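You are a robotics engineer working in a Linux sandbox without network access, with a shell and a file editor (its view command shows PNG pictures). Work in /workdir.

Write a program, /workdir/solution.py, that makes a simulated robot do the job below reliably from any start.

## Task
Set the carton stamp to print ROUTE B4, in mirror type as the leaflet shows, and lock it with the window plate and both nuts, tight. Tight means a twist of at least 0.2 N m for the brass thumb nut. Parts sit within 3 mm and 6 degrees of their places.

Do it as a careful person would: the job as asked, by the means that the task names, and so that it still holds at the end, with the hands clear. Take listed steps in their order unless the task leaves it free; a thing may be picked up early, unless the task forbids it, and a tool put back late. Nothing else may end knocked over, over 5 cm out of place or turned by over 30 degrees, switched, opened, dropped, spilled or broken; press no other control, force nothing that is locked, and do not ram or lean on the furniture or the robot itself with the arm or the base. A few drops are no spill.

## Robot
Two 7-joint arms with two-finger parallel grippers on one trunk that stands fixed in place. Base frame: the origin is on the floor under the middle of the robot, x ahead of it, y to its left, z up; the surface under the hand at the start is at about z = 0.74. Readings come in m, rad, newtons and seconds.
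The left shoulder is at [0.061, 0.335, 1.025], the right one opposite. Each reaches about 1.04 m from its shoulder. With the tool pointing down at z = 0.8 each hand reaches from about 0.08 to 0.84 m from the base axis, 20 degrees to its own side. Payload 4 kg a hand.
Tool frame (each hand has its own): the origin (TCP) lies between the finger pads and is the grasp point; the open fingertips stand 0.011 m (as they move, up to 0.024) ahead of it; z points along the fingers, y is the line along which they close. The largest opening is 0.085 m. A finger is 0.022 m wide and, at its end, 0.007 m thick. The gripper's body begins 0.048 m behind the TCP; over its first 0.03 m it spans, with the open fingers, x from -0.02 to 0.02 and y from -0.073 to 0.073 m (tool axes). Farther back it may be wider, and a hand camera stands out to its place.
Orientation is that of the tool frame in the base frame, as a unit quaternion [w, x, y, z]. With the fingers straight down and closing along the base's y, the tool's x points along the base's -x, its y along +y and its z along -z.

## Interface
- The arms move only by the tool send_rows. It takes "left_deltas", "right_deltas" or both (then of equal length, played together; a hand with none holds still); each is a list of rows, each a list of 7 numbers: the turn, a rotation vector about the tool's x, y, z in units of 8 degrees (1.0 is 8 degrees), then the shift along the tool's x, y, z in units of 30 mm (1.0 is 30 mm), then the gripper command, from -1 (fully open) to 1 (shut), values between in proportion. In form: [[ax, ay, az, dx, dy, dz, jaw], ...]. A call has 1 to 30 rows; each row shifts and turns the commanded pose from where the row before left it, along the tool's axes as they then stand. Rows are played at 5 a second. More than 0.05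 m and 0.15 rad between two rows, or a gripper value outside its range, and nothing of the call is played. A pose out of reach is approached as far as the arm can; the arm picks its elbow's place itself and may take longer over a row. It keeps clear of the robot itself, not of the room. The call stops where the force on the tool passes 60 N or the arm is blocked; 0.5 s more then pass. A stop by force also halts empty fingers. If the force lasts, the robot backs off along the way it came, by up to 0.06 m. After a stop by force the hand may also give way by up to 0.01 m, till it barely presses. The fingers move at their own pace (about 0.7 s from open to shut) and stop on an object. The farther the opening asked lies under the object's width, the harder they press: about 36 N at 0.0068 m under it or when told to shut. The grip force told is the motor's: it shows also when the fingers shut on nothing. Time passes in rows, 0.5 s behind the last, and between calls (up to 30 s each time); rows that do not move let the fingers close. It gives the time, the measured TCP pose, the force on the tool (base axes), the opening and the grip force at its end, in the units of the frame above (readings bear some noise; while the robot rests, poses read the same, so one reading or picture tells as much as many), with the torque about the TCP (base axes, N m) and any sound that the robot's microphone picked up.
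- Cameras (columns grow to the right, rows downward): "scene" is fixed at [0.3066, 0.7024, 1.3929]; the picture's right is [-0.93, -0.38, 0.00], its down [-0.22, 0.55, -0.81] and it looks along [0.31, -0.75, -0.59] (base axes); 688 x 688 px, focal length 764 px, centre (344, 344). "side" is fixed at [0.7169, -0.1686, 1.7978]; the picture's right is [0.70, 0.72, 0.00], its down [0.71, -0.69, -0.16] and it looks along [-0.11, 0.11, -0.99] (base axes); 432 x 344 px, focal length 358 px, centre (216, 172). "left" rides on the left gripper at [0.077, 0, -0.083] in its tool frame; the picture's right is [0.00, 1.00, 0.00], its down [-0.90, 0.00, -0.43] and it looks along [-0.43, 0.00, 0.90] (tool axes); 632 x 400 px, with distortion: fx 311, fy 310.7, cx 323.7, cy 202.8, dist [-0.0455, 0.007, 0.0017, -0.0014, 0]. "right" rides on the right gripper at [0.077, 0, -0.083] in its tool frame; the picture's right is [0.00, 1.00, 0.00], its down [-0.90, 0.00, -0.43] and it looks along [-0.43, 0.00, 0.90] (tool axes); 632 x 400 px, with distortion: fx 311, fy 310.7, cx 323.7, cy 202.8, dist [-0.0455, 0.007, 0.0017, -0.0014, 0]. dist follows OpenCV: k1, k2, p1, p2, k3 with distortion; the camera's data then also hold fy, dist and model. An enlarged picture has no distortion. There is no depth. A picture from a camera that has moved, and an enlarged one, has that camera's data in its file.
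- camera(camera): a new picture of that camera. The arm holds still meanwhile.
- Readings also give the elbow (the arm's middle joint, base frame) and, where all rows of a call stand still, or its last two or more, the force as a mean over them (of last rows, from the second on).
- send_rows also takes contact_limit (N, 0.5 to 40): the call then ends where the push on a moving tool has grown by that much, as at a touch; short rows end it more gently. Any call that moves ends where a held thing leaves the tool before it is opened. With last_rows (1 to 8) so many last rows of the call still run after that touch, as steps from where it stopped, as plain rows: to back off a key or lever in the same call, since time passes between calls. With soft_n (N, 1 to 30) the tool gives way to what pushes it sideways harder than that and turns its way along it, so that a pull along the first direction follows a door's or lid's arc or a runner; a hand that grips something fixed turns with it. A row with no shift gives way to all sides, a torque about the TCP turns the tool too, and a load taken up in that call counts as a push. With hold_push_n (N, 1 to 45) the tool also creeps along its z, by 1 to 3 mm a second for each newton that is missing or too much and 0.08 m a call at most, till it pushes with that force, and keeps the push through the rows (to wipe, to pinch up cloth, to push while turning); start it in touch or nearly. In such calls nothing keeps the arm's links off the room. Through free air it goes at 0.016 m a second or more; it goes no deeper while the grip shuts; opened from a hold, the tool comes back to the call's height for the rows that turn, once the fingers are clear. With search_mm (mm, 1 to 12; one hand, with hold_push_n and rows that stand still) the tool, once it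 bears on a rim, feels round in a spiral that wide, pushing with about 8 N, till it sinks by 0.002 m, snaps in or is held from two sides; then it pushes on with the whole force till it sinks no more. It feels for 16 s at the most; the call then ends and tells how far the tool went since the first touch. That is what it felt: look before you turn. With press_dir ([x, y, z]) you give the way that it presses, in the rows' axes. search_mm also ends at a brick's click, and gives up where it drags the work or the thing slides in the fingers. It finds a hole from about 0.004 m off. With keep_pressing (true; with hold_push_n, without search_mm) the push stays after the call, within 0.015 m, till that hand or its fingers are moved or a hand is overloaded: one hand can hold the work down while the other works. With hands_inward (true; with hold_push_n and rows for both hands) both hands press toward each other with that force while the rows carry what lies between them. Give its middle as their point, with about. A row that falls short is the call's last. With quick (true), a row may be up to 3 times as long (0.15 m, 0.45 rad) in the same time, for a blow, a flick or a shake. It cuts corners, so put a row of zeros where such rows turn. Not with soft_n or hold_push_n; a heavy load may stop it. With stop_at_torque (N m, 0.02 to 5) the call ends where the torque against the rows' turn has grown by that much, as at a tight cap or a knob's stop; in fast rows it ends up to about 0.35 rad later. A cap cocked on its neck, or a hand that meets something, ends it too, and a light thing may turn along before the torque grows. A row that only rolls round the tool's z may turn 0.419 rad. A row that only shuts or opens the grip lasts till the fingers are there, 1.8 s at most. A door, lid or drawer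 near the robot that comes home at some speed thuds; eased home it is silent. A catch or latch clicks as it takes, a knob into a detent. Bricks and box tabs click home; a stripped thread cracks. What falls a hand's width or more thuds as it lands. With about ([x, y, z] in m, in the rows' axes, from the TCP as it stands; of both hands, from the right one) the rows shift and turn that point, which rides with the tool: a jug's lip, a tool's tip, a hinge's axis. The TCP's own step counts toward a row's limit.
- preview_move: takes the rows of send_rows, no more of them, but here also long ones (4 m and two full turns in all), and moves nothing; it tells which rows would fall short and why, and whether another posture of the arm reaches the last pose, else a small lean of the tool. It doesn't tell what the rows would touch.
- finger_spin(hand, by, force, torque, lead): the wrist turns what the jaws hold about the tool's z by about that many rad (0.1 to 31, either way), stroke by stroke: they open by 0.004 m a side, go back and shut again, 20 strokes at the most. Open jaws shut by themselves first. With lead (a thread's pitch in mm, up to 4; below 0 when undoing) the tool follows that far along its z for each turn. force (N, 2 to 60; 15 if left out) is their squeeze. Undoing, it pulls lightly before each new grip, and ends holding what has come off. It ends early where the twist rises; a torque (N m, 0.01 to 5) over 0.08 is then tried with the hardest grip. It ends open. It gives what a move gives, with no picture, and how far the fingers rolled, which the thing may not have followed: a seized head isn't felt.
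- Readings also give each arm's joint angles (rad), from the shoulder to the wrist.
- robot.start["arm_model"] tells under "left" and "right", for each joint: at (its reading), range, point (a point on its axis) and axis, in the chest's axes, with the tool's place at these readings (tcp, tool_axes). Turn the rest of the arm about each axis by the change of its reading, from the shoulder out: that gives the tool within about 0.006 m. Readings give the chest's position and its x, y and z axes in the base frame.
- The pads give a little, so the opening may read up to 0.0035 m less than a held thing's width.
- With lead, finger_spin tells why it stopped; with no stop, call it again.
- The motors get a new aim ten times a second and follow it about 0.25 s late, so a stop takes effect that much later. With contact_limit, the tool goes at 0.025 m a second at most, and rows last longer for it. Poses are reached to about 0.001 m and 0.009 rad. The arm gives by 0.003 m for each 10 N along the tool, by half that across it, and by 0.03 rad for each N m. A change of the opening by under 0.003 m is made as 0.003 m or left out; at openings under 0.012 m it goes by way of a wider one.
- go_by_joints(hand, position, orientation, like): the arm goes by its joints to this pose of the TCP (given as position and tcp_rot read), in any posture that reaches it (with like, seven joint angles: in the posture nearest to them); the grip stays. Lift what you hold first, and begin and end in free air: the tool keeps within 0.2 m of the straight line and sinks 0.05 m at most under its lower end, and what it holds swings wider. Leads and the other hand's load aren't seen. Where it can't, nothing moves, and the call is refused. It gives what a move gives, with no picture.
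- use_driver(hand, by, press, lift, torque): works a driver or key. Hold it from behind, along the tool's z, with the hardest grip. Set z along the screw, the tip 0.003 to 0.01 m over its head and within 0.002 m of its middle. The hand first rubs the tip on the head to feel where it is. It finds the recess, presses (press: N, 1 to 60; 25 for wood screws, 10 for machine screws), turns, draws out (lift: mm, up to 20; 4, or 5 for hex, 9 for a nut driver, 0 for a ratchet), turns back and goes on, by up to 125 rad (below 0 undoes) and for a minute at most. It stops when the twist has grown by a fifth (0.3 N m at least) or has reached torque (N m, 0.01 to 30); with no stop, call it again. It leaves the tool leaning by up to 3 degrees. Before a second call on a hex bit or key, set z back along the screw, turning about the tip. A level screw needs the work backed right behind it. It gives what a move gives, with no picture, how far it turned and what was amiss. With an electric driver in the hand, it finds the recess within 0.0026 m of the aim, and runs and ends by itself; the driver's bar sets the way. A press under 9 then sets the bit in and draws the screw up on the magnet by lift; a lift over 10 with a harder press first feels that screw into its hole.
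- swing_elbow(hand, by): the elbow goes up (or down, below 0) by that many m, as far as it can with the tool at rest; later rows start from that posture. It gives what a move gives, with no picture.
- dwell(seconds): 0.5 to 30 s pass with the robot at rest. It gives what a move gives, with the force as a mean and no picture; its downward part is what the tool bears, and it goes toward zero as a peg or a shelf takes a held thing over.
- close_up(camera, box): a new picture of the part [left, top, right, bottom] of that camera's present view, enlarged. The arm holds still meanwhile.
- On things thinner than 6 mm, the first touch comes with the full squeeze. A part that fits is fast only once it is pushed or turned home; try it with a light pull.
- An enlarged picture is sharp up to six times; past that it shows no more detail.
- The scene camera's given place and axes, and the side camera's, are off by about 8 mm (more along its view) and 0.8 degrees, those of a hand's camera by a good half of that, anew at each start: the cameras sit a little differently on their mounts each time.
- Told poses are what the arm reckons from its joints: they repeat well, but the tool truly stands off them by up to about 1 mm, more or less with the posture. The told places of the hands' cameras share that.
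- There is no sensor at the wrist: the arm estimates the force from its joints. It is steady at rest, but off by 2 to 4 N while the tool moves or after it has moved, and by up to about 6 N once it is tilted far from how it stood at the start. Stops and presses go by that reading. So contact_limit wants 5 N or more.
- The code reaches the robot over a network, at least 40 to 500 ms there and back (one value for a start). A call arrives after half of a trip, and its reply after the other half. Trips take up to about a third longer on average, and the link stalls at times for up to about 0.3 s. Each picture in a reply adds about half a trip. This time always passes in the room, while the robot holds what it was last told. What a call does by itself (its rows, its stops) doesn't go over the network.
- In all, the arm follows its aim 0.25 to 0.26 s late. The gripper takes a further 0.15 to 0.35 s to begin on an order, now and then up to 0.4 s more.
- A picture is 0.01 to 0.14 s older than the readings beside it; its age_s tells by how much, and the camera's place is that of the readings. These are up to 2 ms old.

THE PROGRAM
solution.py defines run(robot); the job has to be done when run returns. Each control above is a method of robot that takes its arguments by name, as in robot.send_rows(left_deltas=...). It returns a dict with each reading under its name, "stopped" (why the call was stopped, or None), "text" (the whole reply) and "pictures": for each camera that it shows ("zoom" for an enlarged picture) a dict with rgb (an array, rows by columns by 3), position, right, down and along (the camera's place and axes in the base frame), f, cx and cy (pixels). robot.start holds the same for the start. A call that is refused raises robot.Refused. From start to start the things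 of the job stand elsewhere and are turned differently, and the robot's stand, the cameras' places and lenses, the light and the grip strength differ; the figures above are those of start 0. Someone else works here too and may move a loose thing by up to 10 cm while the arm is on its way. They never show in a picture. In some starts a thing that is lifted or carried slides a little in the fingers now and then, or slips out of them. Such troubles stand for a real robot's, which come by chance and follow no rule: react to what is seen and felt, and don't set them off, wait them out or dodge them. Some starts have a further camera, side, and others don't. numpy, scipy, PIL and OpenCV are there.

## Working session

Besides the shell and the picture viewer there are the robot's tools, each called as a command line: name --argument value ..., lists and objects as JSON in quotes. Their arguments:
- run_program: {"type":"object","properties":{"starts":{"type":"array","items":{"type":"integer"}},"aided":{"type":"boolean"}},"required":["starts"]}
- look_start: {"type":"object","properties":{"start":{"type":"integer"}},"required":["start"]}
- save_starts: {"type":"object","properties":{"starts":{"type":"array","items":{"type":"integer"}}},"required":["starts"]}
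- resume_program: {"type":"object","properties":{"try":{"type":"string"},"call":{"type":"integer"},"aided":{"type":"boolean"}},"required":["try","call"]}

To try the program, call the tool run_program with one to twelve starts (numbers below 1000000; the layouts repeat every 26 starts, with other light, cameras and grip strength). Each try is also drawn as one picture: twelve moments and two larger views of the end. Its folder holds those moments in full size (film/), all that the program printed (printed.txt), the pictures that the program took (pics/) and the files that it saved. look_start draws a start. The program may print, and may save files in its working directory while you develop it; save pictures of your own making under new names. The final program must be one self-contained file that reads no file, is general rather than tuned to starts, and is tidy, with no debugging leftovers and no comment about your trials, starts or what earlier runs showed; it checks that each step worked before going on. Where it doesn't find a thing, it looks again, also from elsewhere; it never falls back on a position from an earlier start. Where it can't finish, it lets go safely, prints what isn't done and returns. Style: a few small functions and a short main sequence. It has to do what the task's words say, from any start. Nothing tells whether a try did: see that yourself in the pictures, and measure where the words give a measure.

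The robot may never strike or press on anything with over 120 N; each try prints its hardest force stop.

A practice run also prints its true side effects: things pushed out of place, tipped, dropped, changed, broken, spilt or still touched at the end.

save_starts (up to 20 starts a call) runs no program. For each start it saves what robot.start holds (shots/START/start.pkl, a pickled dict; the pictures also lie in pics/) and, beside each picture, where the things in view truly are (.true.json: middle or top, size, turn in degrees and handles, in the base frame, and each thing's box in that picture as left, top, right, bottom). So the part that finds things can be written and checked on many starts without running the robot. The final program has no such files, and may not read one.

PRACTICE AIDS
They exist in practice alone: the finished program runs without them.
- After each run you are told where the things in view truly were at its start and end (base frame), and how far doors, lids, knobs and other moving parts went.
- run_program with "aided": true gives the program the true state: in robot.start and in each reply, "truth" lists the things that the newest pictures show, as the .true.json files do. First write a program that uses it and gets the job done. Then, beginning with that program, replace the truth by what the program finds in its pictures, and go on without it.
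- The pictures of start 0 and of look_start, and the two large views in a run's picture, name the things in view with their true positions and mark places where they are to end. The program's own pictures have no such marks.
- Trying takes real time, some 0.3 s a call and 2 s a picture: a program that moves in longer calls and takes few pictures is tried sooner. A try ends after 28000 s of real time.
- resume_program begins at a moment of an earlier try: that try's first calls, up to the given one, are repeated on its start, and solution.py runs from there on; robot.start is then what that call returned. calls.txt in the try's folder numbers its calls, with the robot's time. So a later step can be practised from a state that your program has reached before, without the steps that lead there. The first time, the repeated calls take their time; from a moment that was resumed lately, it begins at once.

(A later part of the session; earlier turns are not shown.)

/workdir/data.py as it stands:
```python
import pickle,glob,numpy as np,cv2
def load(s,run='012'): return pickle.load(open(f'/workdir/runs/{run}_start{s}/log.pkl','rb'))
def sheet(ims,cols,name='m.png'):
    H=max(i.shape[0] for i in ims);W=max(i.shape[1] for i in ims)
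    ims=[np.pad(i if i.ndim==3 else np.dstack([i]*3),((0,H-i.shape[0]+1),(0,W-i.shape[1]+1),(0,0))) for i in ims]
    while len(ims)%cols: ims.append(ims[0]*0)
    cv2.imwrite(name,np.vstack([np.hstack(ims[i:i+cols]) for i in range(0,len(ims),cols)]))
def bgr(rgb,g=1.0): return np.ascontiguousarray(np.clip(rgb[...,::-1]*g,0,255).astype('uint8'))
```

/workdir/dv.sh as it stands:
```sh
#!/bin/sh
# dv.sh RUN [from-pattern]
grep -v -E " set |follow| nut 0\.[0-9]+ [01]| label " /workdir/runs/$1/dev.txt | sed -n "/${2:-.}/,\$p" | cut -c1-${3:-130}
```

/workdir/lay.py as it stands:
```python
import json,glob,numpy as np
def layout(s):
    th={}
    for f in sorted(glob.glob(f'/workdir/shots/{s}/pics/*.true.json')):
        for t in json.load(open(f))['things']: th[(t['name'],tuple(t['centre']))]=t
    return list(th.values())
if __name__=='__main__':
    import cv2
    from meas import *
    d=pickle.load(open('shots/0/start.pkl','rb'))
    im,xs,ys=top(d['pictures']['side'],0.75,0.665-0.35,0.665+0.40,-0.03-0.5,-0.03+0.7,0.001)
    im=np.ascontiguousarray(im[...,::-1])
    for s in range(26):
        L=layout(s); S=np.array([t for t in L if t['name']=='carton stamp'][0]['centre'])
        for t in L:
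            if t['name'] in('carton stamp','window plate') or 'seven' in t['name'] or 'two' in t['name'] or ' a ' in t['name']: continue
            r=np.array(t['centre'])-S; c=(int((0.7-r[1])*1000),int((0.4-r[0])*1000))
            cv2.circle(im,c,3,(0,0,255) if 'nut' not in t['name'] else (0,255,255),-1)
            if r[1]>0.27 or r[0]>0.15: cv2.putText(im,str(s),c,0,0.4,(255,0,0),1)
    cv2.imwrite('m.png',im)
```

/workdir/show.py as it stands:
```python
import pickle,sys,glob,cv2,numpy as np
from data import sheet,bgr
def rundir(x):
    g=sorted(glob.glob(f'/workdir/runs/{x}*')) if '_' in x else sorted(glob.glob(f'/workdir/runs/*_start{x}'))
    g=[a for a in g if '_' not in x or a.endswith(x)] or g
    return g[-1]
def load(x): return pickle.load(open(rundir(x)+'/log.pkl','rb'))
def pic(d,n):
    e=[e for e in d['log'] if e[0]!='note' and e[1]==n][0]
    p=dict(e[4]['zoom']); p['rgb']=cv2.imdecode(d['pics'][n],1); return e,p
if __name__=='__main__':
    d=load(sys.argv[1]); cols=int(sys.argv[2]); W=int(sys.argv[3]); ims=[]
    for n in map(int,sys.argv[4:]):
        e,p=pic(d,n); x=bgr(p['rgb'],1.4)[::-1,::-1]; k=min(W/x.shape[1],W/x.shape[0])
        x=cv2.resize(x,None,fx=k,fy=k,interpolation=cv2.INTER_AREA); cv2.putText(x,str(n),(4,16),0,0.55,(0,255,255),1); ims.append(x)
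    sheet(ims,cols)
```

run_program --starts '[46,47,48,49,50,51,53,55,56,57]' --aided true

```text
start 46: the program ran to its end; ended at 1210 s after 338 calls; force stops 0; side effects: none; picture: runs/021_start46/film.png
truly, at the start (base frame, m): letter r block middle [0.729, 0.376, 0.758], turned -62.0 degrees; letter o block middle [0.524, 0.021, 0.758], turned 176.0 degrees; letter u block middle [0.743, -0.151, 0.758], turned 171.0 degrees; letter t block middle [0.734, 0.266, 0.758], turned 122.0 degrees; letter e block middle [0.635, -0.271, 0.758], turned 107.0 degrees; letter b block middle [0.678, 0.442, 0.758], turned 137.0 degrees; figure four block middle [0.712, -0.085, 0.758], turned -83.0 degrees; window plate middle [0.798, 0.12, 0.757], turned -89.0 degrees; brass thumb nut middle [0.54, 0.106, 0.746], turned -23.0 degrees; brass thumb nut middle [0.571, 0.266, 0.746], turned -160.0 degrees; figure seven block middle [0.635, -0.14, 0.758], turned -95.0 degrees; carton stamp middle [0.665, 0.12, 0.795], turned -90.0 degrees; figure two block middle [0.675, 0.32, 0.758], turned -96.0 degrees
truly, at the end (base frame, m): letter r block middle [0.664, 0.056, 0.832], turned -91.0 degrees; letter o block middle [0.665, 0.078, 0.832], turned -90.0 degrees; letter u block middle [0.665, 0.098, 0.832], turned -91.0 degrees; letter t block middle [0.665, 0.119, 0.832], turned -90.0 degrees; letter e block middle [0.665, 0.14, 0.832], turned -90.0 degrees; letter b block middle [0.665, 0.161, 0.832], turned -90.0 degrees; figure four block middle [0.665, 0.182, 0.832], turned -90.0 degrees; window plate middle [0.665, 0.119, 0.829], turned -91.0 degrees; brass thumb nut middle [0.664, 0.008, 0.838], turned -23.0 degrees; brass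 thumb nut middle [0.665, 0.232, 0.838], turned 129.0 degrees; figure two block middle [0.675, 0.32, 0.758], turned -96.0 degrees; black thumb nut middle [0.575, 0.632, 0.746], turned 90.0 degrees; figure seven block middle [0.635, -0.14, 0.758], turned -95.0 degrees; black thumb nut middle [0.633, 0.632, 0.746], turned 90.0 degrees; carton stamp middle [0.665, 0.12, 0.795], turned -90.0 degrees; letter a block middle [0.755, 0.32, 0.758], turned -88.0 degrees
The stamp is set to ROUTE B4 and locked.

start 47: the program ran to its end; ended at 1043 s after 326 calls; force stops 0; side effects: none; picture: runs/021_start47/film.png
truly, at the start (base frame, m): letter r block middle [0.526, 0.208, 0.758], turned 42.0 degrees; letter o block middle [0.497, 0.043, 0.758], turned 2.0 degrees; letter u block middle [0.456, -0.129, 0.758], turned 104.0 degrees; letter t block middle [0.747, -0.095, 0.758], turned 2.0 degrees; letter e block middle [0.811, -0.249, 0.758], turned -19.0 degrees; letter b block middle [0.748, 0.189, 0.758], turned 132.0 degrees; figure four block middle [0.544, -0.197, 0.758], turned -176.0 degrees; window plate middle [0.795, -0.08, 0.757], turned -90.0 degrees; brass thumb nut middle [0.428, 0.069, 0.746], turned 161.0 degrees; brass thumb nut middle [0.506, -0.148, 0.746], turned 124.0 degrees; figure seven block middle [0.635, -0.34, 0.758], turned -95.0 degrees; carton stamp middle [0.665, -0.08, 0.795], turned -90.0 degrees
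truly, at the end (base frame, m): letter r block middle [0.664, -0.143, 0.832], turned -90.0 degrees; letter o block middle [0.665, -0.121, 0.832], turned -90.0 degrees; letter u block middle [0.665, -0.101, 0.832], turned -90.0 degrees; letter t block middle [0.665, -0.08, 0.832], turned -89.0 degrees; letter e block middle [0.665, -0.059, 0.832], turned -89.0 degrees; letter b block middle [0.665, -0.038, 0.832], turned -90.0 degrees; figure four block middle [0.665, -0.017, 0.832], turned -90.0 degrees; window plate middle [0.665, -0.08, 0.829], turned -90.0 degrees; brass thumb nut middle [0.666, 0.032, 0.838], turned 153.0 degrees; brass thumb nut middle [0.665, -0.192, 0.838], turned 162.0 degrees; black thumb nut middle [0.575, 0.432, 0.746], turned 90.0 degrees; black thumb nut middle [0.575, 0.49, 0.746], turned 90.0 degrees; figure seven block middle [0.635, -0.34, 0.758], turned -95.0 degrees; black thumb nut middle [0.633, 0.432, 0.746], turned 90.0 degrees; black thumb nut middle [0.633, 0.49, 0.746], turned 90.0 degrees; arch beam middle [0.697, 0.403, 0.748], turned -90.0 degrees
The stamp is set to ROUTE B4 and locked.

start 48: the program ran to its end; ended at 1102 s after 366 calls; force stops 0; side effects: none; picture: runs/021_start48/film.png
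truly, at the start (base frame, m): letter r block middle [0.566, 0.066, 0.758], turned -38.0 degrees; letter o block middle [0.521, -0.173, 0.758], turned -73.0 degrees; letter u block middle [0.586, 0.008, 0.758], turned -87.0 degrees; letter t block middle [0.536, 0.225, 0.758], turned 142.0 degrees; letter e block middle [0.74, -0.112, 0.758], turned 35.0 degrees; letter b block middle [0.707, 0.321, 0.758], turned 157.0 degrees; figure four block middle [0.693, -0.184, 0.758], turned -95.0 degrees; window plate middle [0.795, 0.02, 0.757], turned -90.0 degrees; brass thumb nut middle [0.484, -0.073, 0.746], turned -173.0 degrees; brass thumb nut middle [0.582, -0.041, 0.746], turned -26.0 degrees; figure seven block middle [0.635, -0.24, 0.758], turned -95.0 degrees; carton stamp middle [0.665, 0.02, 0.795], turned -90.0 degrees; figure two block middle [0.675, 0.22, 0.758], turned -96.0 degrees
truly, at the end (base frame, m): letter r block middle [0.664, -0.043, 0.832], turned -91.0 degrees; letter o block middle [0.664, -0.021, 0.832], turned -90.0 degrees; letter u block middle [0.665, 0.0, 0.832], turned -91.0 degrees; letter t block middle [0.665, 0.021, 0.832], turned -90.0 degrees; letter e block middle [0.665, 0.042, 0.832], turned -90.0 degrees; letter b block middle [0.665, 0.062, 0.832], turned -90.0 degrees; figure four block middle [0.665, 0.084, 0.832], turned -90.0 degrees; window plate middle [0.665, 0.02, 0.829], turned -91.0 degrees; brass thumb nut middle [0.665, -0.091, 0.838], turned -180.0 degrees; brass thumb nut middle [0.665, 0.133, 0.838], turned -42.0 degrees; black thumb nut middle [0.575, 0.532, 0.746], turned 90.0 degrees; black thumb nut middle [0.575, 0.59, 0.746], turned 90.0 degrees; figure seven block middle [0.635, -0.24, 0.758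], turned -95.0 degrees; black thumb nut middle [0.633, 0.532, 0.746], turned 90.0 degrees; black thumb nut middle [0.633, 0.59, 0.746], turned 90.0 degrees; figure two block middle [0.675, 0.22, 0.758], turned -96.0 degrees
The stamp is set to ROUTE B4 and locked.

start 49: the program ran to its end; ended at 1060 s after 326 calls; force stops 0; side effects: none; picture: runs/021_start49/film.png
truly, at the start (base frame, m): letter r block middle [0.603, 0.331, 0.758], turned -127.0 degrees; letter o block middle [0.431, -0.09, 0.758], turned -77.0 degrees; letter u block middle [0.544, -0.003, 0.758], turned -67.0 degrees; letter t block middle [0.734, -0.101, 0.758], turned -55.0 degrees; letter e block middle [0.583, -0.103, 0.758], turned 35.0 degrees; letter b block middle [0.576, 0.157, 0.758], turned 179.0 degrees; figure four block middle [0.75, -0.227, 0.758], turned -119.0 degrees; window plate middle [0.795, -0.03, 0.757], turned -90.0 degrees; brass thumb nut middle [0.577, 0.098, 0.746], turned 111.0 degrees; brass thumb nut middle [0.469, 0.002, 0.746], turned 79.0 degrees; figure two block middle [0.675, 0.17, 0.758], turned -96.0 degrees; black thumb nut middle [0.575, 0.482, 0.746], turned 90.0 degrees; arch post middle [0.77, 0.408, 0.817], turned 90.0 degrees; black thumb nut middle [0.633, 0.482, 0.746], turned 90.0 degrees; carton stamp middle [0.665, -0.03, 0.795], turned -90.0 degrees; letter a block middle [0.755, 0.17, 0.758], turned -88.0 degrees
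truly, at the end (base frame, m): letter r block middle [0.664, -0.093, 0.832], turned -91.0 degrees; letter o block middle [0.665, -0.072, 0.832], turned -90.0 degrees; letter u block middle [0.665, -0.05, 0.832], turned -91.0 degrees; letter t block middle [0.665, -0.03, 0.832], turned -90.0 degrees; letter e block middle [0.665, -0.009, 0.832], turned -90.0 degrees; letter b block middle [0.665, 0.012, 0.832], turned -90.0 degrees; figure four block middle [0.665, 0.033, 0.832], turned -91.0 degrees; window plate middle [0.665, -0.031, 0.829], turned -91.0 degrees; brass thumb nut middle [0.666, 0.082, 0.838], turned 48.0 degrees; brass thumb nut middle [0.664, -0.142, 0.838], turned 75.0 degrees; black thumb nut middle [0.575, 0.482, 0.746], turned 90.0 degrees; black thumb nut middle [0.575, 0.54, 0.746], turned 90.0 degrees; figure seven block middle [0.635, -0.29, 0.758], turned -95.0 degrees; black thumb nut middle [0.633, 0.482, 0.746], turned 90.0 degrees; black thumb nut middle [0.633, 0.54, 0.746], turned 90.0 degrees; arch beam middle [0.697, 0.453, 0.748], turned -90.0 degrees
The stamp is set to ROUTE B4 and locked.

start 50: the program ran to its end; ended at 1104 s after 348 calls; force stops 0; side effects: none; picture: runs/021_start50/film.png
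truly, at the start (base frame, m): letter r block middle [0.639, 0.286, 0.758], turned 87.0 degrees; letter o block middle [0.564, 0.096, 0.758], turned 54.0 degrees; letter u block middle [0.546, -0.052, 0.758], turned -59.0 degrees; letter t block middle [0.734, 0.129, 0.758], turned 170.0 degrees; letter e block middle [0.603, -0.338, 0.758], turned -1.0 degrees; letter b block middle [0.589, 0.197, 0.758], turned 44.0 degrees; figure four block middle [0.876, -0.225, 0.758], turned 131.0 degrees; window plate middle [0.795, 0.02, 0.757], turned -90.0 degrees; brass thumb nut middle [0.758, -0.169, 0.746], turned 83.0 degrees; brass thumb nut middle [0.561, -0.2, 0.746], turned 155.0 degrees; carton stamp middle [0.665, 0.02, 0.795], turned -90.0 degrees; figure two block middle [0.675, 0.22, 0.758], turned -96.0 degrees; figure seven block middle [0.635, -0.24, 0.758], turned -95.0 degrees; letter a block middle [0.755, 0.22, 0.758], turned -88.0 degrees
truly, at the end (base frame, m): letter r block middle [0.664, -0.043, 0.832], turned -90.0 degrees; letter o block middle [0.664, -0.022, 0.832], turned -90.0 degrees; letter u block middle [0.664, -0.001, 0.832], turned -90.0 degrees; letter t block middle [0.665, 0.02, 0.832], turned -90.0 degrees; letter e block middle [0.665, 0.041, 0.832], turned -90.0 degrees; letter b block middle [0.665, 0.062, 0.832], turned -90.0 degrees; figure four block middle [0.665, 0.083, 0.832], turned -90.0 degrees; window plate middle [0.665, 0.02, 0.829], turned -90.0 degrees; brass thumb nut middle [0.664, -0.092, 0.838], turned 19.0 degrees; brass thumb nut middle [0.666, 0.132, 0.838], turned 26.0 degrees; black thumb nut middle [0.575, 0.532, 0.746], turned 90.0 degrees; figure seven block middle [0.635, -0.24, 0.758], turned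 -95.0 degrees; black thumb nut middle [0.575, 0.59, 0.746], turned 90.0 degrees; black thumb nut middle [0.633, 0.532, 0.746], turned 90.0 degrees; black thumb nut middle [0.633, 0.59, 0.746], turned 90.0 degrees; figure two block middle [0.675, 0.22, 0.758], turned -96.0 degrees
The stamp is set to ROUTE B4 and locked.

start 51: the program ran to its end; ended at 1119 s after 330 calls; force stops 0; side effects: none; picture: runs/021_start51/film.png
truly, at the start (base frame, m): letter r block middle [0.819, 0.221, 0.758], turned -81.0 degrees; letter o block middle [0.511, -0.17, 0.758], turned -43.0 degrees; letter u block middle [0.576, -0.022, 0.758], turned 112.0 degrees; letter t block middle [0.717, 0.215, 0.758], turned 59.0 degrees; letter e block middle [0.578, -0.099, 0.758], turned -173.0 degrees; letter b block middle [0.591, 0.285, 0.758], turned -13.0 degrees; figure four block middle [0.667, -0.239, 0.758], turned -172.0 degrees; window plate middle [0.795, -0.03, 0.757], turned -90.0 degrees; brass thumb nut middle [0.497, 0.096, 0.746], turned 95.0 degrees; brass thumb nut middle [0.58, 0.119, 0.746], turned 138.0 degrees; figure two block middle [0.675, 0.17, 0.758], turned -96.0 degrees; carton stamp middle [0.665, -0.03, 0.795], turned -90.0 degrees; figure seven block middle [0.635, -0.29, 0.758], turned -95.0 degrees; letter a block middle [0.755, 0.17, 0.758], turned -88.0 degrees; arch post middle [0.77, 0.408, 0.817], turned 90.0 degrees; black thumb nut middle [0.575, 0.482, 0.746], turned 90.0 degrees
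truly, at the end (base frame, m): letter r block middle [0.664, -0.093, 0.832], turned -90.0 degrees; letter o block middle [0.664, -0.072, 0.832], turned -90.0 degrees; letter u block middle [0.664, -0.051, 0.832], turned -90.0 degrees; letter t block middle [0.665, -0.031, 0.832], turned -90.0 degrees; letter e block middle [0.665, -0.009, 0.832], turned -90.0 degrees; letter b block middle [0.665, 0.011, 0.832], turned -90.0 degrees; figure four block middle [0.665, 0.033, 0.832], turned -90.0 degrees; window plate middle [0.664, -0.031, 0.829], turned -90.0 degrees; brass thumb nut middle [0.665, 0.082, 0.838], turned 75.0 degrees; brass thumb nut middle [0.665, -0.142, 0.838], turned -173.0 degrees; black thumb nut middle [0.575, 0.482, 0.746], turned 90.0 degrees; black thumb nut middle [0.575, 0.54, 0.746], turned 90.0 degrees; figure seven block middle [0.635, -0.29, 0.758], turned -95.0 degrees; black thumb nut middle [0.633, 0.482, 0.746], turned 90.0 degrees; black thumb nut middle [0.633, 0.54, 0.746], turned 90.0 degrees; arch beam middle [0.697, 0.453, 0.748], turned -90.0 degrees
The stamp is set to ROUTE B4 and locked.

start 53: the program ran to its end; ended at 457 s after 175 calls; force stops 0; side effects: none; picture: runs/021_start53/film.png
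truly, at the start (base frame, m): letter r block middle [0.475, 0.241, 0.758], turned -18.0 degrees; letter o block middle [0.447, -0.06, 0.758], turned 121.0 degrees; letter u block middle [0.678, -0.246, 0.758], turned -18.0 degrees; letter t block middle [0.724, 0.359, 0.758], turned -56.0 degrees; letter e block middle [0.719, -0.144, 0.758], turned -32.0 degrees; letter b block middle [0.51, 0.077, 0.758], turned -80.0 degrees; figure four block middle [0.586, -0.249, 0.758], turned 73.0 degrees; window plate middle [0.845, 0.07, 0.757], turned -90.0 degrees; brass thumb nut middle [0.574, 0.011, 0.746], turned -83.0 degrees; brass thumb nut middle [0.628, -0.102, 0.746], turned 81.0 degrees; figure seven block middle [0.685, -0.19, 0.758], turned -95.0 degrees
truly, at the end (base frame, m): letter r block middle [0.411, -0.009, 0.753], turned -51.0 degrees; letter o block middle [0.393, -0.065, 0.758], turned 95.0 degrees; letter u block middle [0.678, -0.246, 0.758], turned -18.0 degrees; letter t block middle [0.724, 0.359, 0.758], turned -56.0 degrees; letter e block middle [0.719, -0.144, 0.758], turned -32.0 degrees; letter b block middle [0.51, 0.077, 0.758], turned -80.0 degrees; figure four block middle [0.586, -0.249, 0.758], turned 73.0 degrees; window plate middle [0.845, 0.07, 0.757], turned -90.0 degrees; brass thumb nut middle [0.574, 0.011, 0.746], turned -83.0 degrees; brass thumb nut middle [0.628, -0.102, 0.746], turned 81.0 degrees; black thumb nut middle [0.625, 0.582, 0.746], turned 90.0 degrees; figure seven block middle [0.685, -0.19, 0.758], turned -95.0 degrees; black thumb nut middle [0.625, 0.64, 0.746], turned 90.0 degrees; figure two block middle [0.725, 0.27, 0.758], turned -96.0 degrees; black thumb nut middle [0.683, 0.582, 0.746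], turned 90.0 degrees; black thumb nut middle [0.683, 0.64, 0.746], turned 90.0 degrees
Stopped: the right hand did not get where it was sent (stopped in row 5 (right hand): the arm was blocked (upper arm on something outside); the commanded pose is now the measured one). Not done: setting the R, setting the O, setting the U, setting the T, setting the E, setting the B, setting the 4, laying the plate, tightening the nuts, tidying up.

start 55: the program ran to its end; ended at 1415 s after 433 calls; force stops 0; side effects: none; picture: runs/021_start55/film.png
truly, at the start (base frame, m): letter r block middle [0.498, 0.229, 0.758], turned -32.0 degrees; letter o block middle [0.745, -0.269, 0.758], turned -3.0 degrees; letter u block middle [0.549, -0.273, 0.758], turned 38.0 degrees; letter t block middle [0.59, -0.059, 0.758], turned 2.0 degrees; letter e block middle [0.555, 0.052, 0.758], turned -144.0 degrees; letter b block middle [0.844, -0.064, 0.758], turned -6.0 degrees; figure four block middle [0.529, -0.045, 0.758], turned 92.0 degrees; window plate middle [0.795, -0.08, 0.757], turned -90.0 degrees; brass thumb nut middle [0.623, 0.133, 0.746], turned 64.0 degrees; brass thumb nut middle [0.426, -0.339, 0.746], turned -155.0 degrees; figure two block middle [0.675, 0.12, 0.758], turned -96.0 degrees; black thumb nut middle [0.575, 0.432, 0.746], turned 90.0 degrees; arch post middle [0.77, 0.358, 0.817], turned 90.0 degrees; black thumb nut middle [0.633, 0.432, 0.746], turned 90.0 degrees; carton stamp middle [0.665, -0.08, 0.795], turned -90.0 degrees; black thumb nut middle [0.575, 0.49, 0.746], turned 90.0 degrees
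truly, at the end (base frame, m): letter r block middle [0.664, -0.143, 0.832], turned -91.0 degrees; letter o block middle [0.664, -0.122, 0.832], turned -90.0 degrees; letter u block middle [0.664, -0.101, 0.832], turned -90.0 degrees; letter t block middle [0.665, -0.08, 0.832], turned -90.0 degrees; letter e block middle [0.665, -0.059, 0.832], turned -90.0 degrees; letter b block middle [0.665, -0.038, 0.832], turned -91.0 degrees; figure four block middle [0.665, -0.017, 0.832], turned -90.0 degrees; window plate middle [0.664, -0.081, 0.829], turned -90.0 degrees; brass thumb nut middle [0.666, 0.032, 0.838], turned 73.0 degrees; brass thumb nut middle [0.664, -0.192, 0.838], turned -151.0 degrees; black thumb nut middle [0.575, 0.432, 0.746], turned 90.0 degrees; black thumb nut middle [0.575, 0.49, 0.746], turned 90.0 degrees; figure seven block middle [0.635, -0.34, 0.758], turned -95.0 degrees; black thumb nut middle [0.633, 0.432, 0.746], turned 90.0 degrees; black thumb nut middle [0.633, 0.49, 0.746], turned 90.0 degrees; arch beam middle [0.697, 0.403, 0.748], turned -90.0 degrees
The stamp is set to ROUTE B4 and locked.

start 56: the program ran to its end; ended at 1224 s after 370 calls; force stops 0; side effects: none; picture: runs/021_start56/film.png
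truly, at the start (base frame, m): letter r block middle [0.525, 0.165, 0.758], turned 27.0 degrees; letter o block middle [0.643, -0.299, 0.758], turned 102.0 degrees; letter u block middle [0.511, -0.135, 0.758], turned -109.0 degrees; letter t block middle [0.737, 0.377, 0.758], turned 115.0 degrees; letter e block middle [0.466, 0.002, 0.758], turned 7.0 degrees; letter b block middle [0.616, 0.148, 0.758], turned -164.0 degrees; figure four block middle [0.693, -0.137, 0.758], turned 31.0 degrees; window plate middle [0.845, 0.07, 0.757], turned -90.0 degrees; brass thumb nut middle [0.64, 0.024, 0.746], turned 112.0 degrees; brass thumb nut middle [0.783, 0.214, 0.746], turned -52.0 degrees; figure seven block middle [0.685, -0.19, 0.758], turned -95.0 degrees; carton stamp middle [0.715, 0.07, 0.795], turned -90.0 degrees
truly, at the end (base frame, m): letter r block middle [0.714, 0.007, 0.832], turned -90.0 degrees; letter o block middle [0.715, 0.028, 0.832], turned -90.0 degrees; letter u block middle [0.715, 0.049, 0.832], turned -90.0 degrees; letter t block middle [0.715, 0.07, 0.832], turned -90.0 degrees; letter e block middle [0.715, 0.091, 0.832], turned -90.0 degrees; letter b block middle [0.715, 0.112, 0.832], turned -90.0 degrees; figure four block middle [0.715, 0.133, 0.832], turned -90.0 degrees; window plate middle [0.714, 0.069, 0.829], turned -90.0 degrees; brass thumb nut middle [0.715, 0.182, 0.838], turned 27.0 degrees; brass thumb nut middle [0.715, -0.042, 0.838], turned -105.0 degrees; black thumb nut middle [0.625, 0.582, 0.746], turned 90.0 degrees; figure two block middle [0.725, 0.27, 0.758], turned -96.0 degrees; black thumb nut middle [0.625, 0.64, 0.746], turned 90.0 degrees; black thumb nut middle [0.683, 0.582, 0.746], turned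 90.0 degrees; figure seven block middle [0.685, -0.19, 0.758], turned -95.0 degrees; black thumb nut middle [0.683, 0.64, 0.746], turned 90.0 degrees
The stamp is set to ROUTE B4 and locked.

start 57: the program ran to its end; ended at 1639 s after 509 calls; force stops 0; side effects: none; picture: runs/021_start57/film.png
truly, at the start (base frame, m): letter r block middle [0.535, 0.133, 0.758], turned 94.0 degrees; letter o block middle [0.47, 0.053, 0.758], turned 37.0 degrees; letter u block middle [0.542, -0.005, 0.758], turned 76.0 degrees; letter t block middle [0.606, 0.259, 0.758], turned 70.0 degrees; letter e block middle [0.594, -0.074, 0.758], turned -18.0 degrees; letter b block middle [0.533, 0.043, 0.758], turned -104.0 degrees; figure four block middle [0.609, -0.187, 0.758], turned 111.0 degrees; window plate middle [0.795, 0.02, 0.757], turned -90.0 degrees; brass thumb nut middle [0.616, 0.204, 0.746], turned -136.0 degrees; brass thumb nut middle [0.522, -0.161, 0.746], turned 142.0 degrees; figure seven block middle [0.635, -0.24, 0.758], turned -95.0 degrees; carton stamp middle [0.665, 0.02, 0.795], turned -90.0 degrees
truly, at the end (base frame, m): letter r block middle [0.664, -0.043, 0.832], turned -90.0 degrees; letter o block middle [0.664, -0.022, 0.832], turned -90.0 degrees; letter u block middle [0.664, -0.001, 0.832], turned -90.0 degrees; letter t block middle [0.664, 0.02, 0.832], turned -90.0 degrees; letter e block middle [0.664, 0.041, 0.832], turned -90.0 degrees; letter b block middle [0.664, 0.062, 0.832], turned -90.0 degrees; figure four block middle [0.664, 0.083, 0.832], turned -90.0 degrees; window plate middle [0.664, 0.02, 0.829], turned -90.0 degrees; brass thumb nut middle [0.665, 0.132, 0.838], turned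 -176.0 degrees; brass thumb nut middle [0.664, -0.092, 0.838], turned 178.0 degrees; black thumb nut middle [0.575, 0.532, 0.746], turned 90.0 degrees; black thumb nut middle [0.575, 0.59, 0.746], turned 90.0 degrees; figure seven block middle [0.635, -0.24, 0.758], turned -95.0 degrees; black thumb nut middle [0.633, 0.532, 0.746], turned 90.0 degrees; black thumb nut middle [0.633, 0.59, 0.746], turned 90.0 degrees; figure two block middle [0.675, 0.22, 0.758], turned -96.0 degrees
The stamp is set to ROUTE B4 and locked.
```

```bash
cd /workdir; ./dv.sh 021_start53 . 170; echo; grep -E "LOST|FAILED|gone|STOP|no longer|CRASH" runs/021_start{46,47,48,49,50,51,55,56,57}/dev.txt | cut -c6-160; grep -c "touch" runs/021*/dev.txt; grep -h touch runs/021*/dev.txt | grep -v "\[0. 0.\]" | wc -l
```

```text
#58 t88 plan R left True 1.793 0.02 6 0 [0.476 0.239 0.758]
#64 t99 seen R (0.001209 0.07306)
#68 t108 gripped R 0.02 [ 0.4 -0.2  0.5]
#70 t112 STOP send_rows row 8 (left hand): the held thing left the tool; the commanded pose is now the measured on
#70 t112 LOST R [0.618 0.101 0.93 ]
#75 t120 strays R ([ 0.442 -0.136  0.748] [ 0.432 -0.106  0.748] [ 0.486 -0.134  0.748] [0.598 0.36  0.748] [ 0.474 -0.078  0.748] [ 0.502 -0.096  0.748] [ 0.548 -0.054  
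#82 t138 stray block 1 [0.568 0.037 0.772] 102.2
#82 t138 fallen block 0 [0.573 0.047 0.758] 8.538e-07
#89 t161 stray block 1 [0.554 0.032 0.774] 37.33
#89 t161 fallen block 0 [0.553 0.03  0.758] 180
#96 t184 stray block 0.9901 [0.496 0.218 0.748] 88.77
#96 t184 fallen block 1.562 [0.496 0.218 0.749] 90
#96 t184 plan block left False 12.1 0.02 48 0 [0.496 0.218 0.749]
#103 t208 gripped block 0.02 [-0.04   0.194  0.922]
#105 t215 STOP send_rows row 22 (left hand): the held thing left the tool; the commanded pose is now the measured o
#105 t215 LOST R [ 0.518 -0.056  0.93 ]
#109 t225 strays R ([0.448 0.104 0.748] [0.488 0.058 0.748])
#117 t251 stray block 0 [0.462 0.003 0.781] 16.2
#117 t251 fallen block 0 [ 0.467 -0.019  0.758] 0
#124 t275 stray block 0 [0.422 0.049 0.781] 16.1
#124 t275 fallen block 0 [0.427 0.027 0.758] 0
#128 t290 strays R ([0.25  0.05  0.748] [0.25  0.048 0.748] [0.25  0.046 0.748] [0.25  0.044 0.748] [0.25  0.042 0.748] [0.25  0.04  0.748] [0.25  0.038 0.748] [ 0.258 -0
#135 t307 stray block 0.9996 [ 0.424 -0.062  0.758] 177
#135 t307 fallen block 1.567 [ 0.423 -0.061  0.758] 180
#135 t307 plan block right False 28.18 0.03 48 90 [ 0.423 -0.061  0.758]
#143 t358 gripped block 0.0311 [0.6 0.  0.1]
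#152 t375 strays R ([0.686 0.041 0.827] [0.46  0.102 0.748])
#159 t400 stray block 0.992 [0.448 0.069 0.758] 3.154
#159 t400 fallen block 1.252 [0.447 0.065 0.754] 104
#159 t400 plan block right False 15.62 0.018 48 0 [0.447 0.065 0.754]
#167 t438 gripped block 0.0189 [-0.8  0.1 -0.3]
#168 t439 STOP send_rows row 6 (right hand): the held thing left the tool; the commanded pose is now the measured o
#168 t439 LOST R [0.444 0.041 0.859]
#171 t448 STOP send_rows row 22 (right hand): the arm was blocked (upper arm on something outside); the commanded p
#171 t448 FAILED the right hand did not get where it was sent (row 22 (right hand): the arm was blocked (up
#172 t451 STOP send_rows row 5 (right hand): the arm was blocked (upper arm on something outside); the commanded po
#172 t451 FAILED the right hand did not get where it was sent (row 5 (right hand): the arm was blocked (upp
#173 t453 STOP send_rows row 5 (right hand): the arm was blocked (upper arm on something outside); the commanded po
#173 t453 FAILED the right hand did not get where it was sent (row 5 (right hand): the arm was blocked (upp
#174 t455 STOP send_rows row 5 (right hand): the arm was blocked (upper arm on something outside); the commanded po
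#174 t455 FAILED the right hand did not get where it was sent (row 5 (right hand): the arm was blocked (upp
#175 t457 STOP send_rows row 4 (right hand): the arm was blocked (upper arm on something outside); the commanded po

021_start55/dev.txt:#232 t498 LOST plate [ 0.664 -0.081  0.931]
021_start56/dev.txt:#232 t452 STOP send_rows row 6 (right hand): the held thing left the tool; the commanded pose is now the measured o
021_start56/dev.txt:#232 t452 LOST nut [0.64  0.023 0.863]
021_start57/dev.txt:#62 t108 no longer fits True
021_start57/dev.txt:#100 t193 STOP send_rows row 9 (left hand): the held thing left the tool; the commanded pose is now the measured on
021_start57/dev.txt:#100 t193 LOST O [0.466 0.049 0.929]
021_start57/dev.txt:#272 t606 STOP send_rows row 4 (left hand): the held thing left the tool; the commanded pose is now the measured on
021_start57/dev.txt:#272 t606 LOST 4 [ 0.617 -0.157  0.931]
021_start57/dev.txt:#363 t862 STOP send_rows row 9 (left hand): the held thing left the tool; the commanded pose is now the measured on
021_start57/dev.txt:#363 t862 LOST plate [0.794 0.027 0.931]
runs/021_start46/dev.txt:15
runs/021_start47/dev.txt:10
runs/021_start48/dev.txt:12
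runs/021_start49/dev.txt:12
runs/021_start50/dev.txt:13
runs/021_start51/dev.txt:11
runs/021_start53/dev.txt:0
runs/021_start55/dev.txt:13
runs/021_start56/dev.txt:13
runs/021_start57/dev.txt:14
6
```

View /workdir/runs/021_start53/film.png

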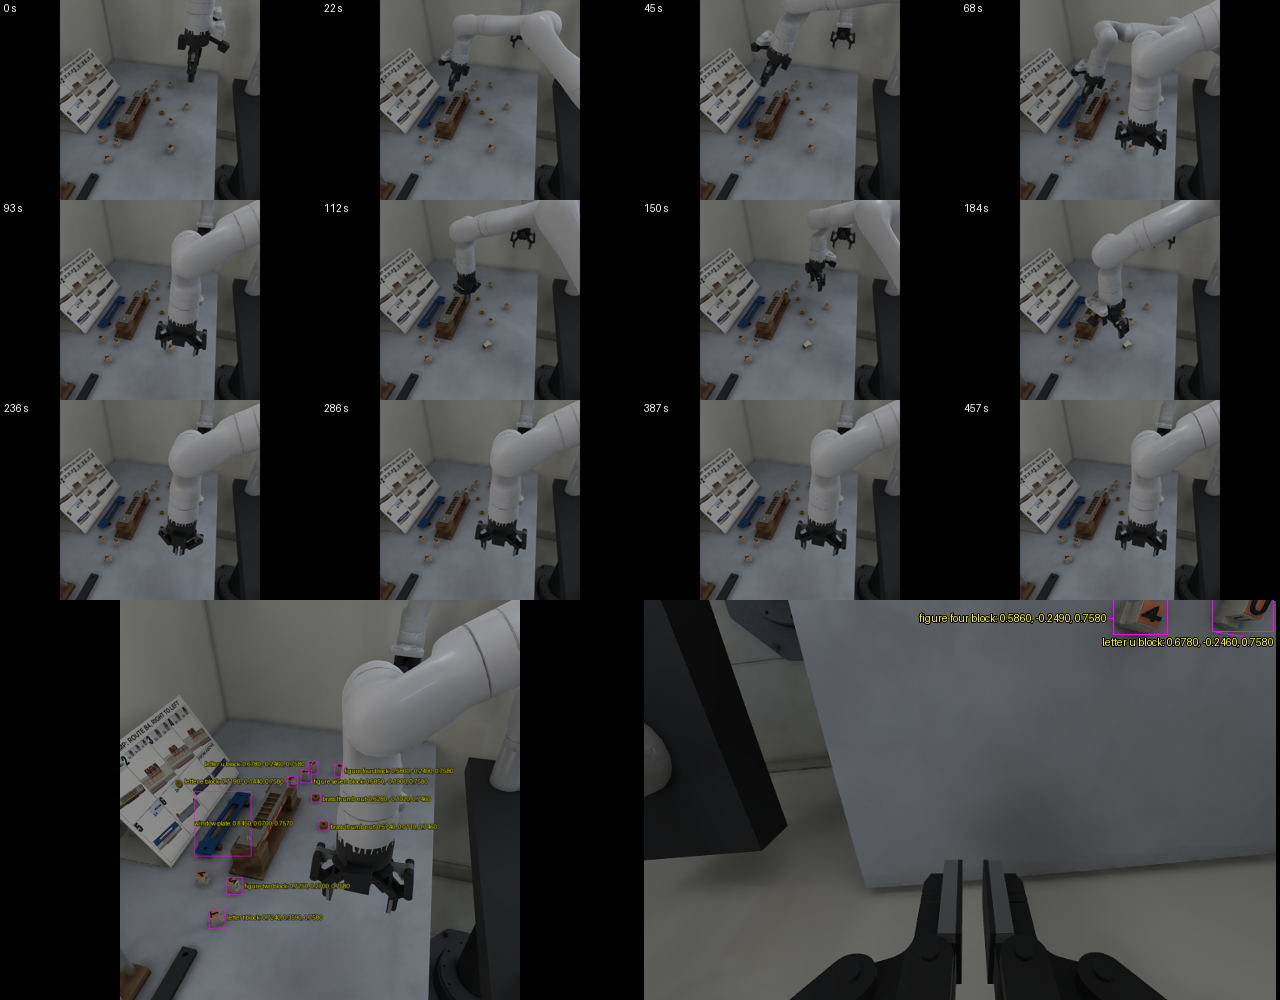

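```bash
cd /workdir; python - <<'E'
from show import *
import glob
np.set_printoptions(precision=3,suppress=True,linewidth=200)
d=load('021_start53')
for e in d['log']:
    if e[0] in('send_rows','go_by_joints') and 135<=e[1]<=175:
        r=e[3]; print(e[1],e[0][:4],'R',np.array(r['right_position']),'elb',np.array(r['right_elbow']),'q',np.round(r['right_joint angles'],1),'F',np.round(r['right_ft_force']),(r.get('stopped') or '')[:50])
for r in sorted(glob.glob('runs/02[01]*')+glob.glob('runs/019*')):
    d=load(r[5:]); L=np.array([e[3]['left_elbow'] for e in d['log'] if e[0]!='note' and 'left_elbow' in e[3]]); R=np.array([e[3]['right_elbow'] for e in d['log'] if e[0]!='note' and 'right_elbow' in e[3]])
    print(r[5:],'L y %.2f..%.2f z %.2f'%(L[:,1].min(),L[:,1].max(),L[:,2].min()),'R y %.2f..%.2f z %.2f'%(R[:,1].min(),R[:,1].max(),R[:,2].min()))
E
```

```text
136 send R [ 0.42 -0.39  0.98] elb [ 0.145 -0.346  1.437] q [-0.1  0.2  0.1  1.9 -0.   1.1  1.7] F [ 1.  0. -0.] 
137 send R [ 0.42 -0.39  0.98] elb [ 0.145 -0.346  1.437] q [-0.1  0.2  0.   1.9 -0.   1.1  1.7] F [ 1.  0. -0.] 
138 send R [ 0.439 -0.07   0.93 ] elb [ 0.29  -0.284  1.374] q [ 0.2  0.6 -0.3  1.5 -0.1  1.2  2.1] F [-0. -0. -1.] 
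139 send R [ 0.438 -0.071  0.9  ] elb [ 0.3   -0.277  1.367] q [ 0.2  0.6 -0.3  1.6 -0.1  1.1  2.1] F [-0. -1.  0.] 
140 send R [ 0.438 -0.071  0.901] elb [ 0.397 -0.333  1.277] q [ 0.   0.9 -0.4  1.3 -0.3  1.5  2.3] F [-0.  0. -1.] 
141 send R [ 0.439 -0.071  0.831] elb [ 0.423 -0.331  1.238] q [ 0.   1.  -0.4  1.3 -0.3  1.4  2.4] F [ 0. -1. -2.] 
142 send R [ 0.438 -0.071  0.791] elb [ 0.436 -0.326  1.214] q [ 0.   1.1 -0.4  1.3 -0.3  1.3  2.4] F [ 0. -0.  0.] 
143 send R [ 0.438 -0.071  0.791] elb [ 0.436 -0.327  1.214] q [ 0.   1.1 -0.4  1.3 -0.3  1.3  2.4] F [ 0. -0. -0.] 
144 send R [ 0.439 -0.071  0.931] elb [ 0.386 -0.333  1.29 ] q [ 0.   0.9 -0.4  1.3 -0.3  1.5  2.3] F [-0. -2. -2.] 
145 send R [ 0.491 -0.043  0.932] elb [ 0.435 -0.234  1.189] q [ 0.3  1.2 -0.6  0.6  0.1  2.  -0.5] F [ 0. -3. -1.] 
146 send R [ 0.491 -0.043  0.932] elb [ 0.435 -0.23   1.188] q [ 0.3  1.2 -0.6  0.6  0.1  2.1 -0.5] F [-1.  0. -1.] 
147 send R [ 0.492 -0.042  0.932] elb [ 0.434 -0.229  1.189] q [ 0.3  1.2 -0.6  0.6  0.1  2.1 -0.5] F [-2. -2. -1.] 
148 send R [ 0.492 -0.042  0.932] elb [ 0.434 -0.229  1.189] q [ 0.3  1.2 -0.6  0.6  0.1  2.1 -0.5] F [-2. -2. -1.] 
149 send R [ 0.492 -0.042  0.932] elb [ 0.434 -0.229  1.189] q [ 0.3  1.2 -0.6  0.6  0.1  2.1 -0.5] F [-2. -2. -1.] 
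150 send R [ 0.669 -0.171  1.061] elb [ 0.267 -0.321  1.391] q [ 0.1  0.5 -0.4  1.3  0.4  1.  -0.6] F [2. 1. 1.] 
153 send R [ 0.419 -0.39   0.981] elb [ 0.139 -0.433  1.425] q [-0.9  0.3 -0.9  1.8  0.3  1.1  1.4] F [ 0.  1. -1.] 
154 send R [ 0.419 -0.39   0.981] elb [ 0.139 -0.432  1.425] q [-0.9  0.3 -0.9  1.8  0.3  1.1  1.4] F [1. 1. 1.] 
156 send R [ 0.419 -0.39   0.981] elb [ 0.139 -0.432  1.425] q [-0.9  0.3 -0.9  1.8  0.3  1.1  1.4] F [-1. -0.  0.] 
158 send R [ 0.419 -0.39   0.981] elb [ 0.139 -0.432  1.425] q [-0.9  0.3 -0.9  1.8  0.3  1.1  1.4] F [-0. -0.  1.] 
160 send R [ 0.419 -0.39   0.981] elb [ 0.139 -0.432  1.425] q [-0.9  0.3 -0.9  1.8  0.3  1.1  1.4] F [-1. -0.  2.] 
161 send R [ 0.419 -0.39   0.981] elb [ 0.139 -0.432  1.425] q [-0.9  0.3 -0.9  1.8  0.3  1.1  1.4] F [-1. -0.  2.] 
162 send R [0.445 0.042 0.929] elb [ 0.248 -0.233  1.389] q [ 0.5  0.5 -0.2  1.6 -0.2  0.8 -2.1] F [ 0. -1.  1.] 
163 send R [0.445 0.042 0.879] elb [ 0.27  -0.221  1.373] q [ 0.5  0.6 -0.2  1.7 -0.2  0.7 -2.1] F [0. 2. 1.] 
164 send R [0.445 0.041 0.879] elb [ 0.371 -0.412  1.296] q [-0.2  0.9 -0.9  2.  -0.5  0.2 -1.4] F [ 1.  1. -1.] 
165 send R [0.444 0.042 0.81 ] elb [ 0.418 -0.421  1.227] q [-0.2  1.1 -0.9  2.  -0.5  0.1 -1.3] F [ 1. -0. -0.] 
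166 send R [0.444 0.042 0.77 ] elb [ 0.438 -0.425  1.184] q [-0.2  1.2 -0.9  2.  -0.4  0.  -1.3] F [ 1.  2. -1.] 
167 send R [0.445 0.042 0.77 ] elb [ 0.438 -0.425  1.184] q [-0.2  1.2 -0.9  2.  -0.4  0.  -1.3] F [ 1.  2. -1.] 
168 send R [0.444 0.041 0.86 ] elb [ 0.384 -0.413  1.28 ] q [-0.2  0.9 -0.9  2.  -0.5  0.2 -1.4] F [ 2.  1. -1.] stopped in row 6 (right hand): the held thing left
169 send R [0.444 0.041 0.86 ] elb [ 0.385 -0.414  1.279] q [-0.2  0.9 -0.9  2.  -0.5  0.2 -1.4] F [ 2.  1. -0.] 
170 send R [0.444 0.042 0.93 ] elb [ 0.329 -0.401  1.34 ] q [-0.2  0.7 -0.9  1.9 -0.6  0.4 -1.5] F [-1.  2. -2.] 
171 send R [ 0.427 -0.207  0.963] elb [ 0.199 -0.476  1.394] q [-0.8  0.5 -1.2  1.9  0.2  0.9 -0.1] F [1. 1. 0.] stopped in row 22 (right hand): the arm was blocke
172 send R [ 0.422 -0.243  0.97 ] elb [ 0.183 -0.476  1.4  ] q [-0.8  0.5 -1.2  1.9  0.3  1.   0.2] F [0. 1. 2.] stopped in row 5 (right hand): the arm was blocked
173 send R [ 0.421 -0.277  0.976] elb [ 0.17  -0.475  1.404] q [-0.9  0.5 -1.2  1.9  0.3  1.1  0.5] F [ 1. -0.  2.] stopped in row 5 (right hand): the arm was blocked
174 send R [ 0.42  -0.314  0.982] elb [ 0.158 -0.475  1.408] q [-0.9  0.4 -1.2  1.8  0.4  1.1  0.8] F [1. 0. 0.] stopped in row 5 (right hand): the arm was blocked
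175 send R [ 0.422 -0.353  0.987] elb [ 0.15  -0.486  1.405] q [-1.   0.5 -1.3  1.8  0.5  1.2  1.1] F [0. 1. 2.] stopped in row 4 (right hand): the arm was blocked
019_start10 L y -0.03..0.62 z 1.05 R y -0.40..0.05 z 1.15
019_start14 L y 0.09..0.56 z 1.04 R y -0.39..-0.02 z 1.12
019_start15 L y 0.08..0.64 z 1.08 R y -0.46..-0.12 z 1.16
019_start17 L y 0.09..0.39 z 1.10 R y -0.44..-0.04 z 1.13
020_start18 L y 0.09..0.63 z 1.12 R y -0.36..-0.07 z 1.15
020_start19 L y 0.10..0.33 z 1.11 R y -0.48..-0.15 z 1.19
021_start46 L y 0.04..0.38 z 1.11 R y -0.38..-0.07 z 1.18
021_start47 L y 0.07..0.37 z 1.16 R y -0.42..-0.16 z 1.10
021_start48 L y 0.09..0.38 z 1.12 R y -0.38..-0.13 z 1.13
021_start49 L y 0.07..0.41 z 1.18 R y -0.38..-0.13 z 1.12
021_start50 L y 0.10..0.38 z 1.11 R y -0.41..-0.11 z 1.13
021_start51 L y 0.06..0.38 z 1.18 R y -0.38..-0.09 z 1.12
021_start53 L y 0.10..0.40 z 1.18 R y -0.49..-0.09 z 1.18
021_start55 L y 0.08..0.39 z 1.11 R y -0.38..-0.10 z 1.12
021_start56 L y 0.12..0.39 z 1.10 R y -0.38..-0.09 z 1.16
021_start57 L y 0.04..0.43 z 1.10 R y -0.39..-0.08 z 1.19
```

```bash
cd /workdir; python - <<'E'
import pickle,numpy as np
from lay import layout
for s in range(26):
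    st=pickle.load(open(f'shots/{s}/start.pkl','rb')); c=[t['centre'] for t in layout(s) if t['name']=='carton stamp'][0]
    print(s,c[:2],np.round(st['right_elbow'],2),np.round(st['right_position'],2),np.round(st['left_elbow'],2))
E
```

```text
0 [0.665, -0.03] [ 0.22 -0.44  1.4 ] [ 0.48 -0.26  1.06] [0.2  0.32 1.42]
1 [0.715, 0.07] [ 0.19 -0.46  1.41] [ 0.45 -0.3   1.08] [0.17 0.34 1.43]
2 [0.665, 0.07] [ 0.21 -0.32  1.42] [ 0.44 -0.12  1.04] [0.11 0.34 1.44]
3 [0.665, -0.08] [ 0.14 -0.37  1.44] [ 0.41 -0.21  1.13] [0.19 0.36 1.43]
4 [0.715, 0.07] [ 0.25 -0.47  1.38] [ 0.48 -0.25  1.07] [0.2  0.45 1.4 ]
5 [0.665, 0.02] [ 0.18 -0.33  1.43] [ 0.44 -0.15  1.13] [0.13 0.35 1.44]
6 [0.665, -0.08] [ 0.17 -0.42  1.42] [ 0.41 -0.21  1.09] [0.2  0.32 1.42]
7 [0.715, -0.03] [ 0.15 -0.39  1.43] [ 0.41 -0.21  1.14] [0.21 0.31 1.42]
8 [0.665, 0.07] [ 0.17 -0.34  1.43] [ 0.43 -0.16  1.14] [0.12 0.33 1.44]
9 [0.665, -0.08] [ 0.21 -0.49  1.38] [ 0.46 -0.3   1.05] [0.21 0.3  1.42]
10 [0.665, 0.02] [ 0.18 -0.39  1.42] [ 0.42 -0.19  1.09] [0.16 0.35 1.43]
11 [0.665, 0.12] [ 0.2  -0.31  1.42] [ 0.45 -0.11  1.07] [0.22 0.49 1.38]
12 [0.665, 0.02] [ 0.18 -0.35  1.43] [ 0.43 -0.16  1.09] [0.15 0.35 1.44]
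13 [0.665, 0.02] [ 0.23 -0.43  1.4 ] [ 0.49 -0.24  1.06] [0.18 0.37 1.43]
14 [0.665, -0.03] [ 0.18 -0.37  1.43] [ 0.42 -0.18  1.07] [0.23 0.39 1.4 ]
15 [0.665, 0.02] [ 0.16 -0.46  1.42] [ 0.39 -0.25  1.13] [0.19 0.36 1.43]
16 [0.665, 0.07] [ 0.19 -0.33  1.42] [ 0.44 -0.13  1.09] [0.11 0.36 1.44]
17 [0.715, 0.07] [ 0.2  -0.32  1.42] [ 0.44 -0.13  1.08] [0.15 0.35 1.44]
18 [0.665, 0.02] [ 0.2  -0.32  1.42] [ 0.44 -0.12  1.1 ] [0.12 0.34 1.44]
19 [0.665, 0.02] [ 0.18 -0.5   1.39] [ 0.38 -0.26  1.12] [0.2  0.29 1.42]
20 [0.665, 0.12] [ 0.16 -0.34  1.43] [ 0.43 -0.17  1.13] [0.19 0.46 1.4 ]
21 [0.665, -0.08] [ 0.14 -0.37  1.44] [ 0.41 -0.21  1.09] [0.27 0.41 1.38]
22 [0.665, 0.02] [ 0.16 -0.37  1.43] [ 0.42 -0.19  1.09] [0.21 0.38 1.41]
23 [0.665, -0.03] [ 0.16 -0.37  1.43] [ 0.42 -0.19  1.13] [0.16 0.35 1.43]
24 [0.665, 0.02] [ 0.25 -0.41  1.39] [ 0.5  -0.22  1.04] [0.18 0.34 1.43]
25 [0.665, -0.03] [ 0.12 -0.37  1.44] [ 0.4  -0.23  1.14] [0.17 0.33 1.43]
```

```bash
cd /workdir; python - <<'E'
import cv2,glob
from data import sheet
ims=[cv2.resize(cv2.convertScaleAbs(cv2.imread(f),alpha=1.5),(440,440)) for f in (glob.glob('shots/20/pics/*scene.png')[0],glob.glob('shots/1/pics/*scene.png')[0],sorted(glob.glob('runs/021_start46/film/*'))[5])]
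sheet(ims,3)
E
```

```text
(no output)
```

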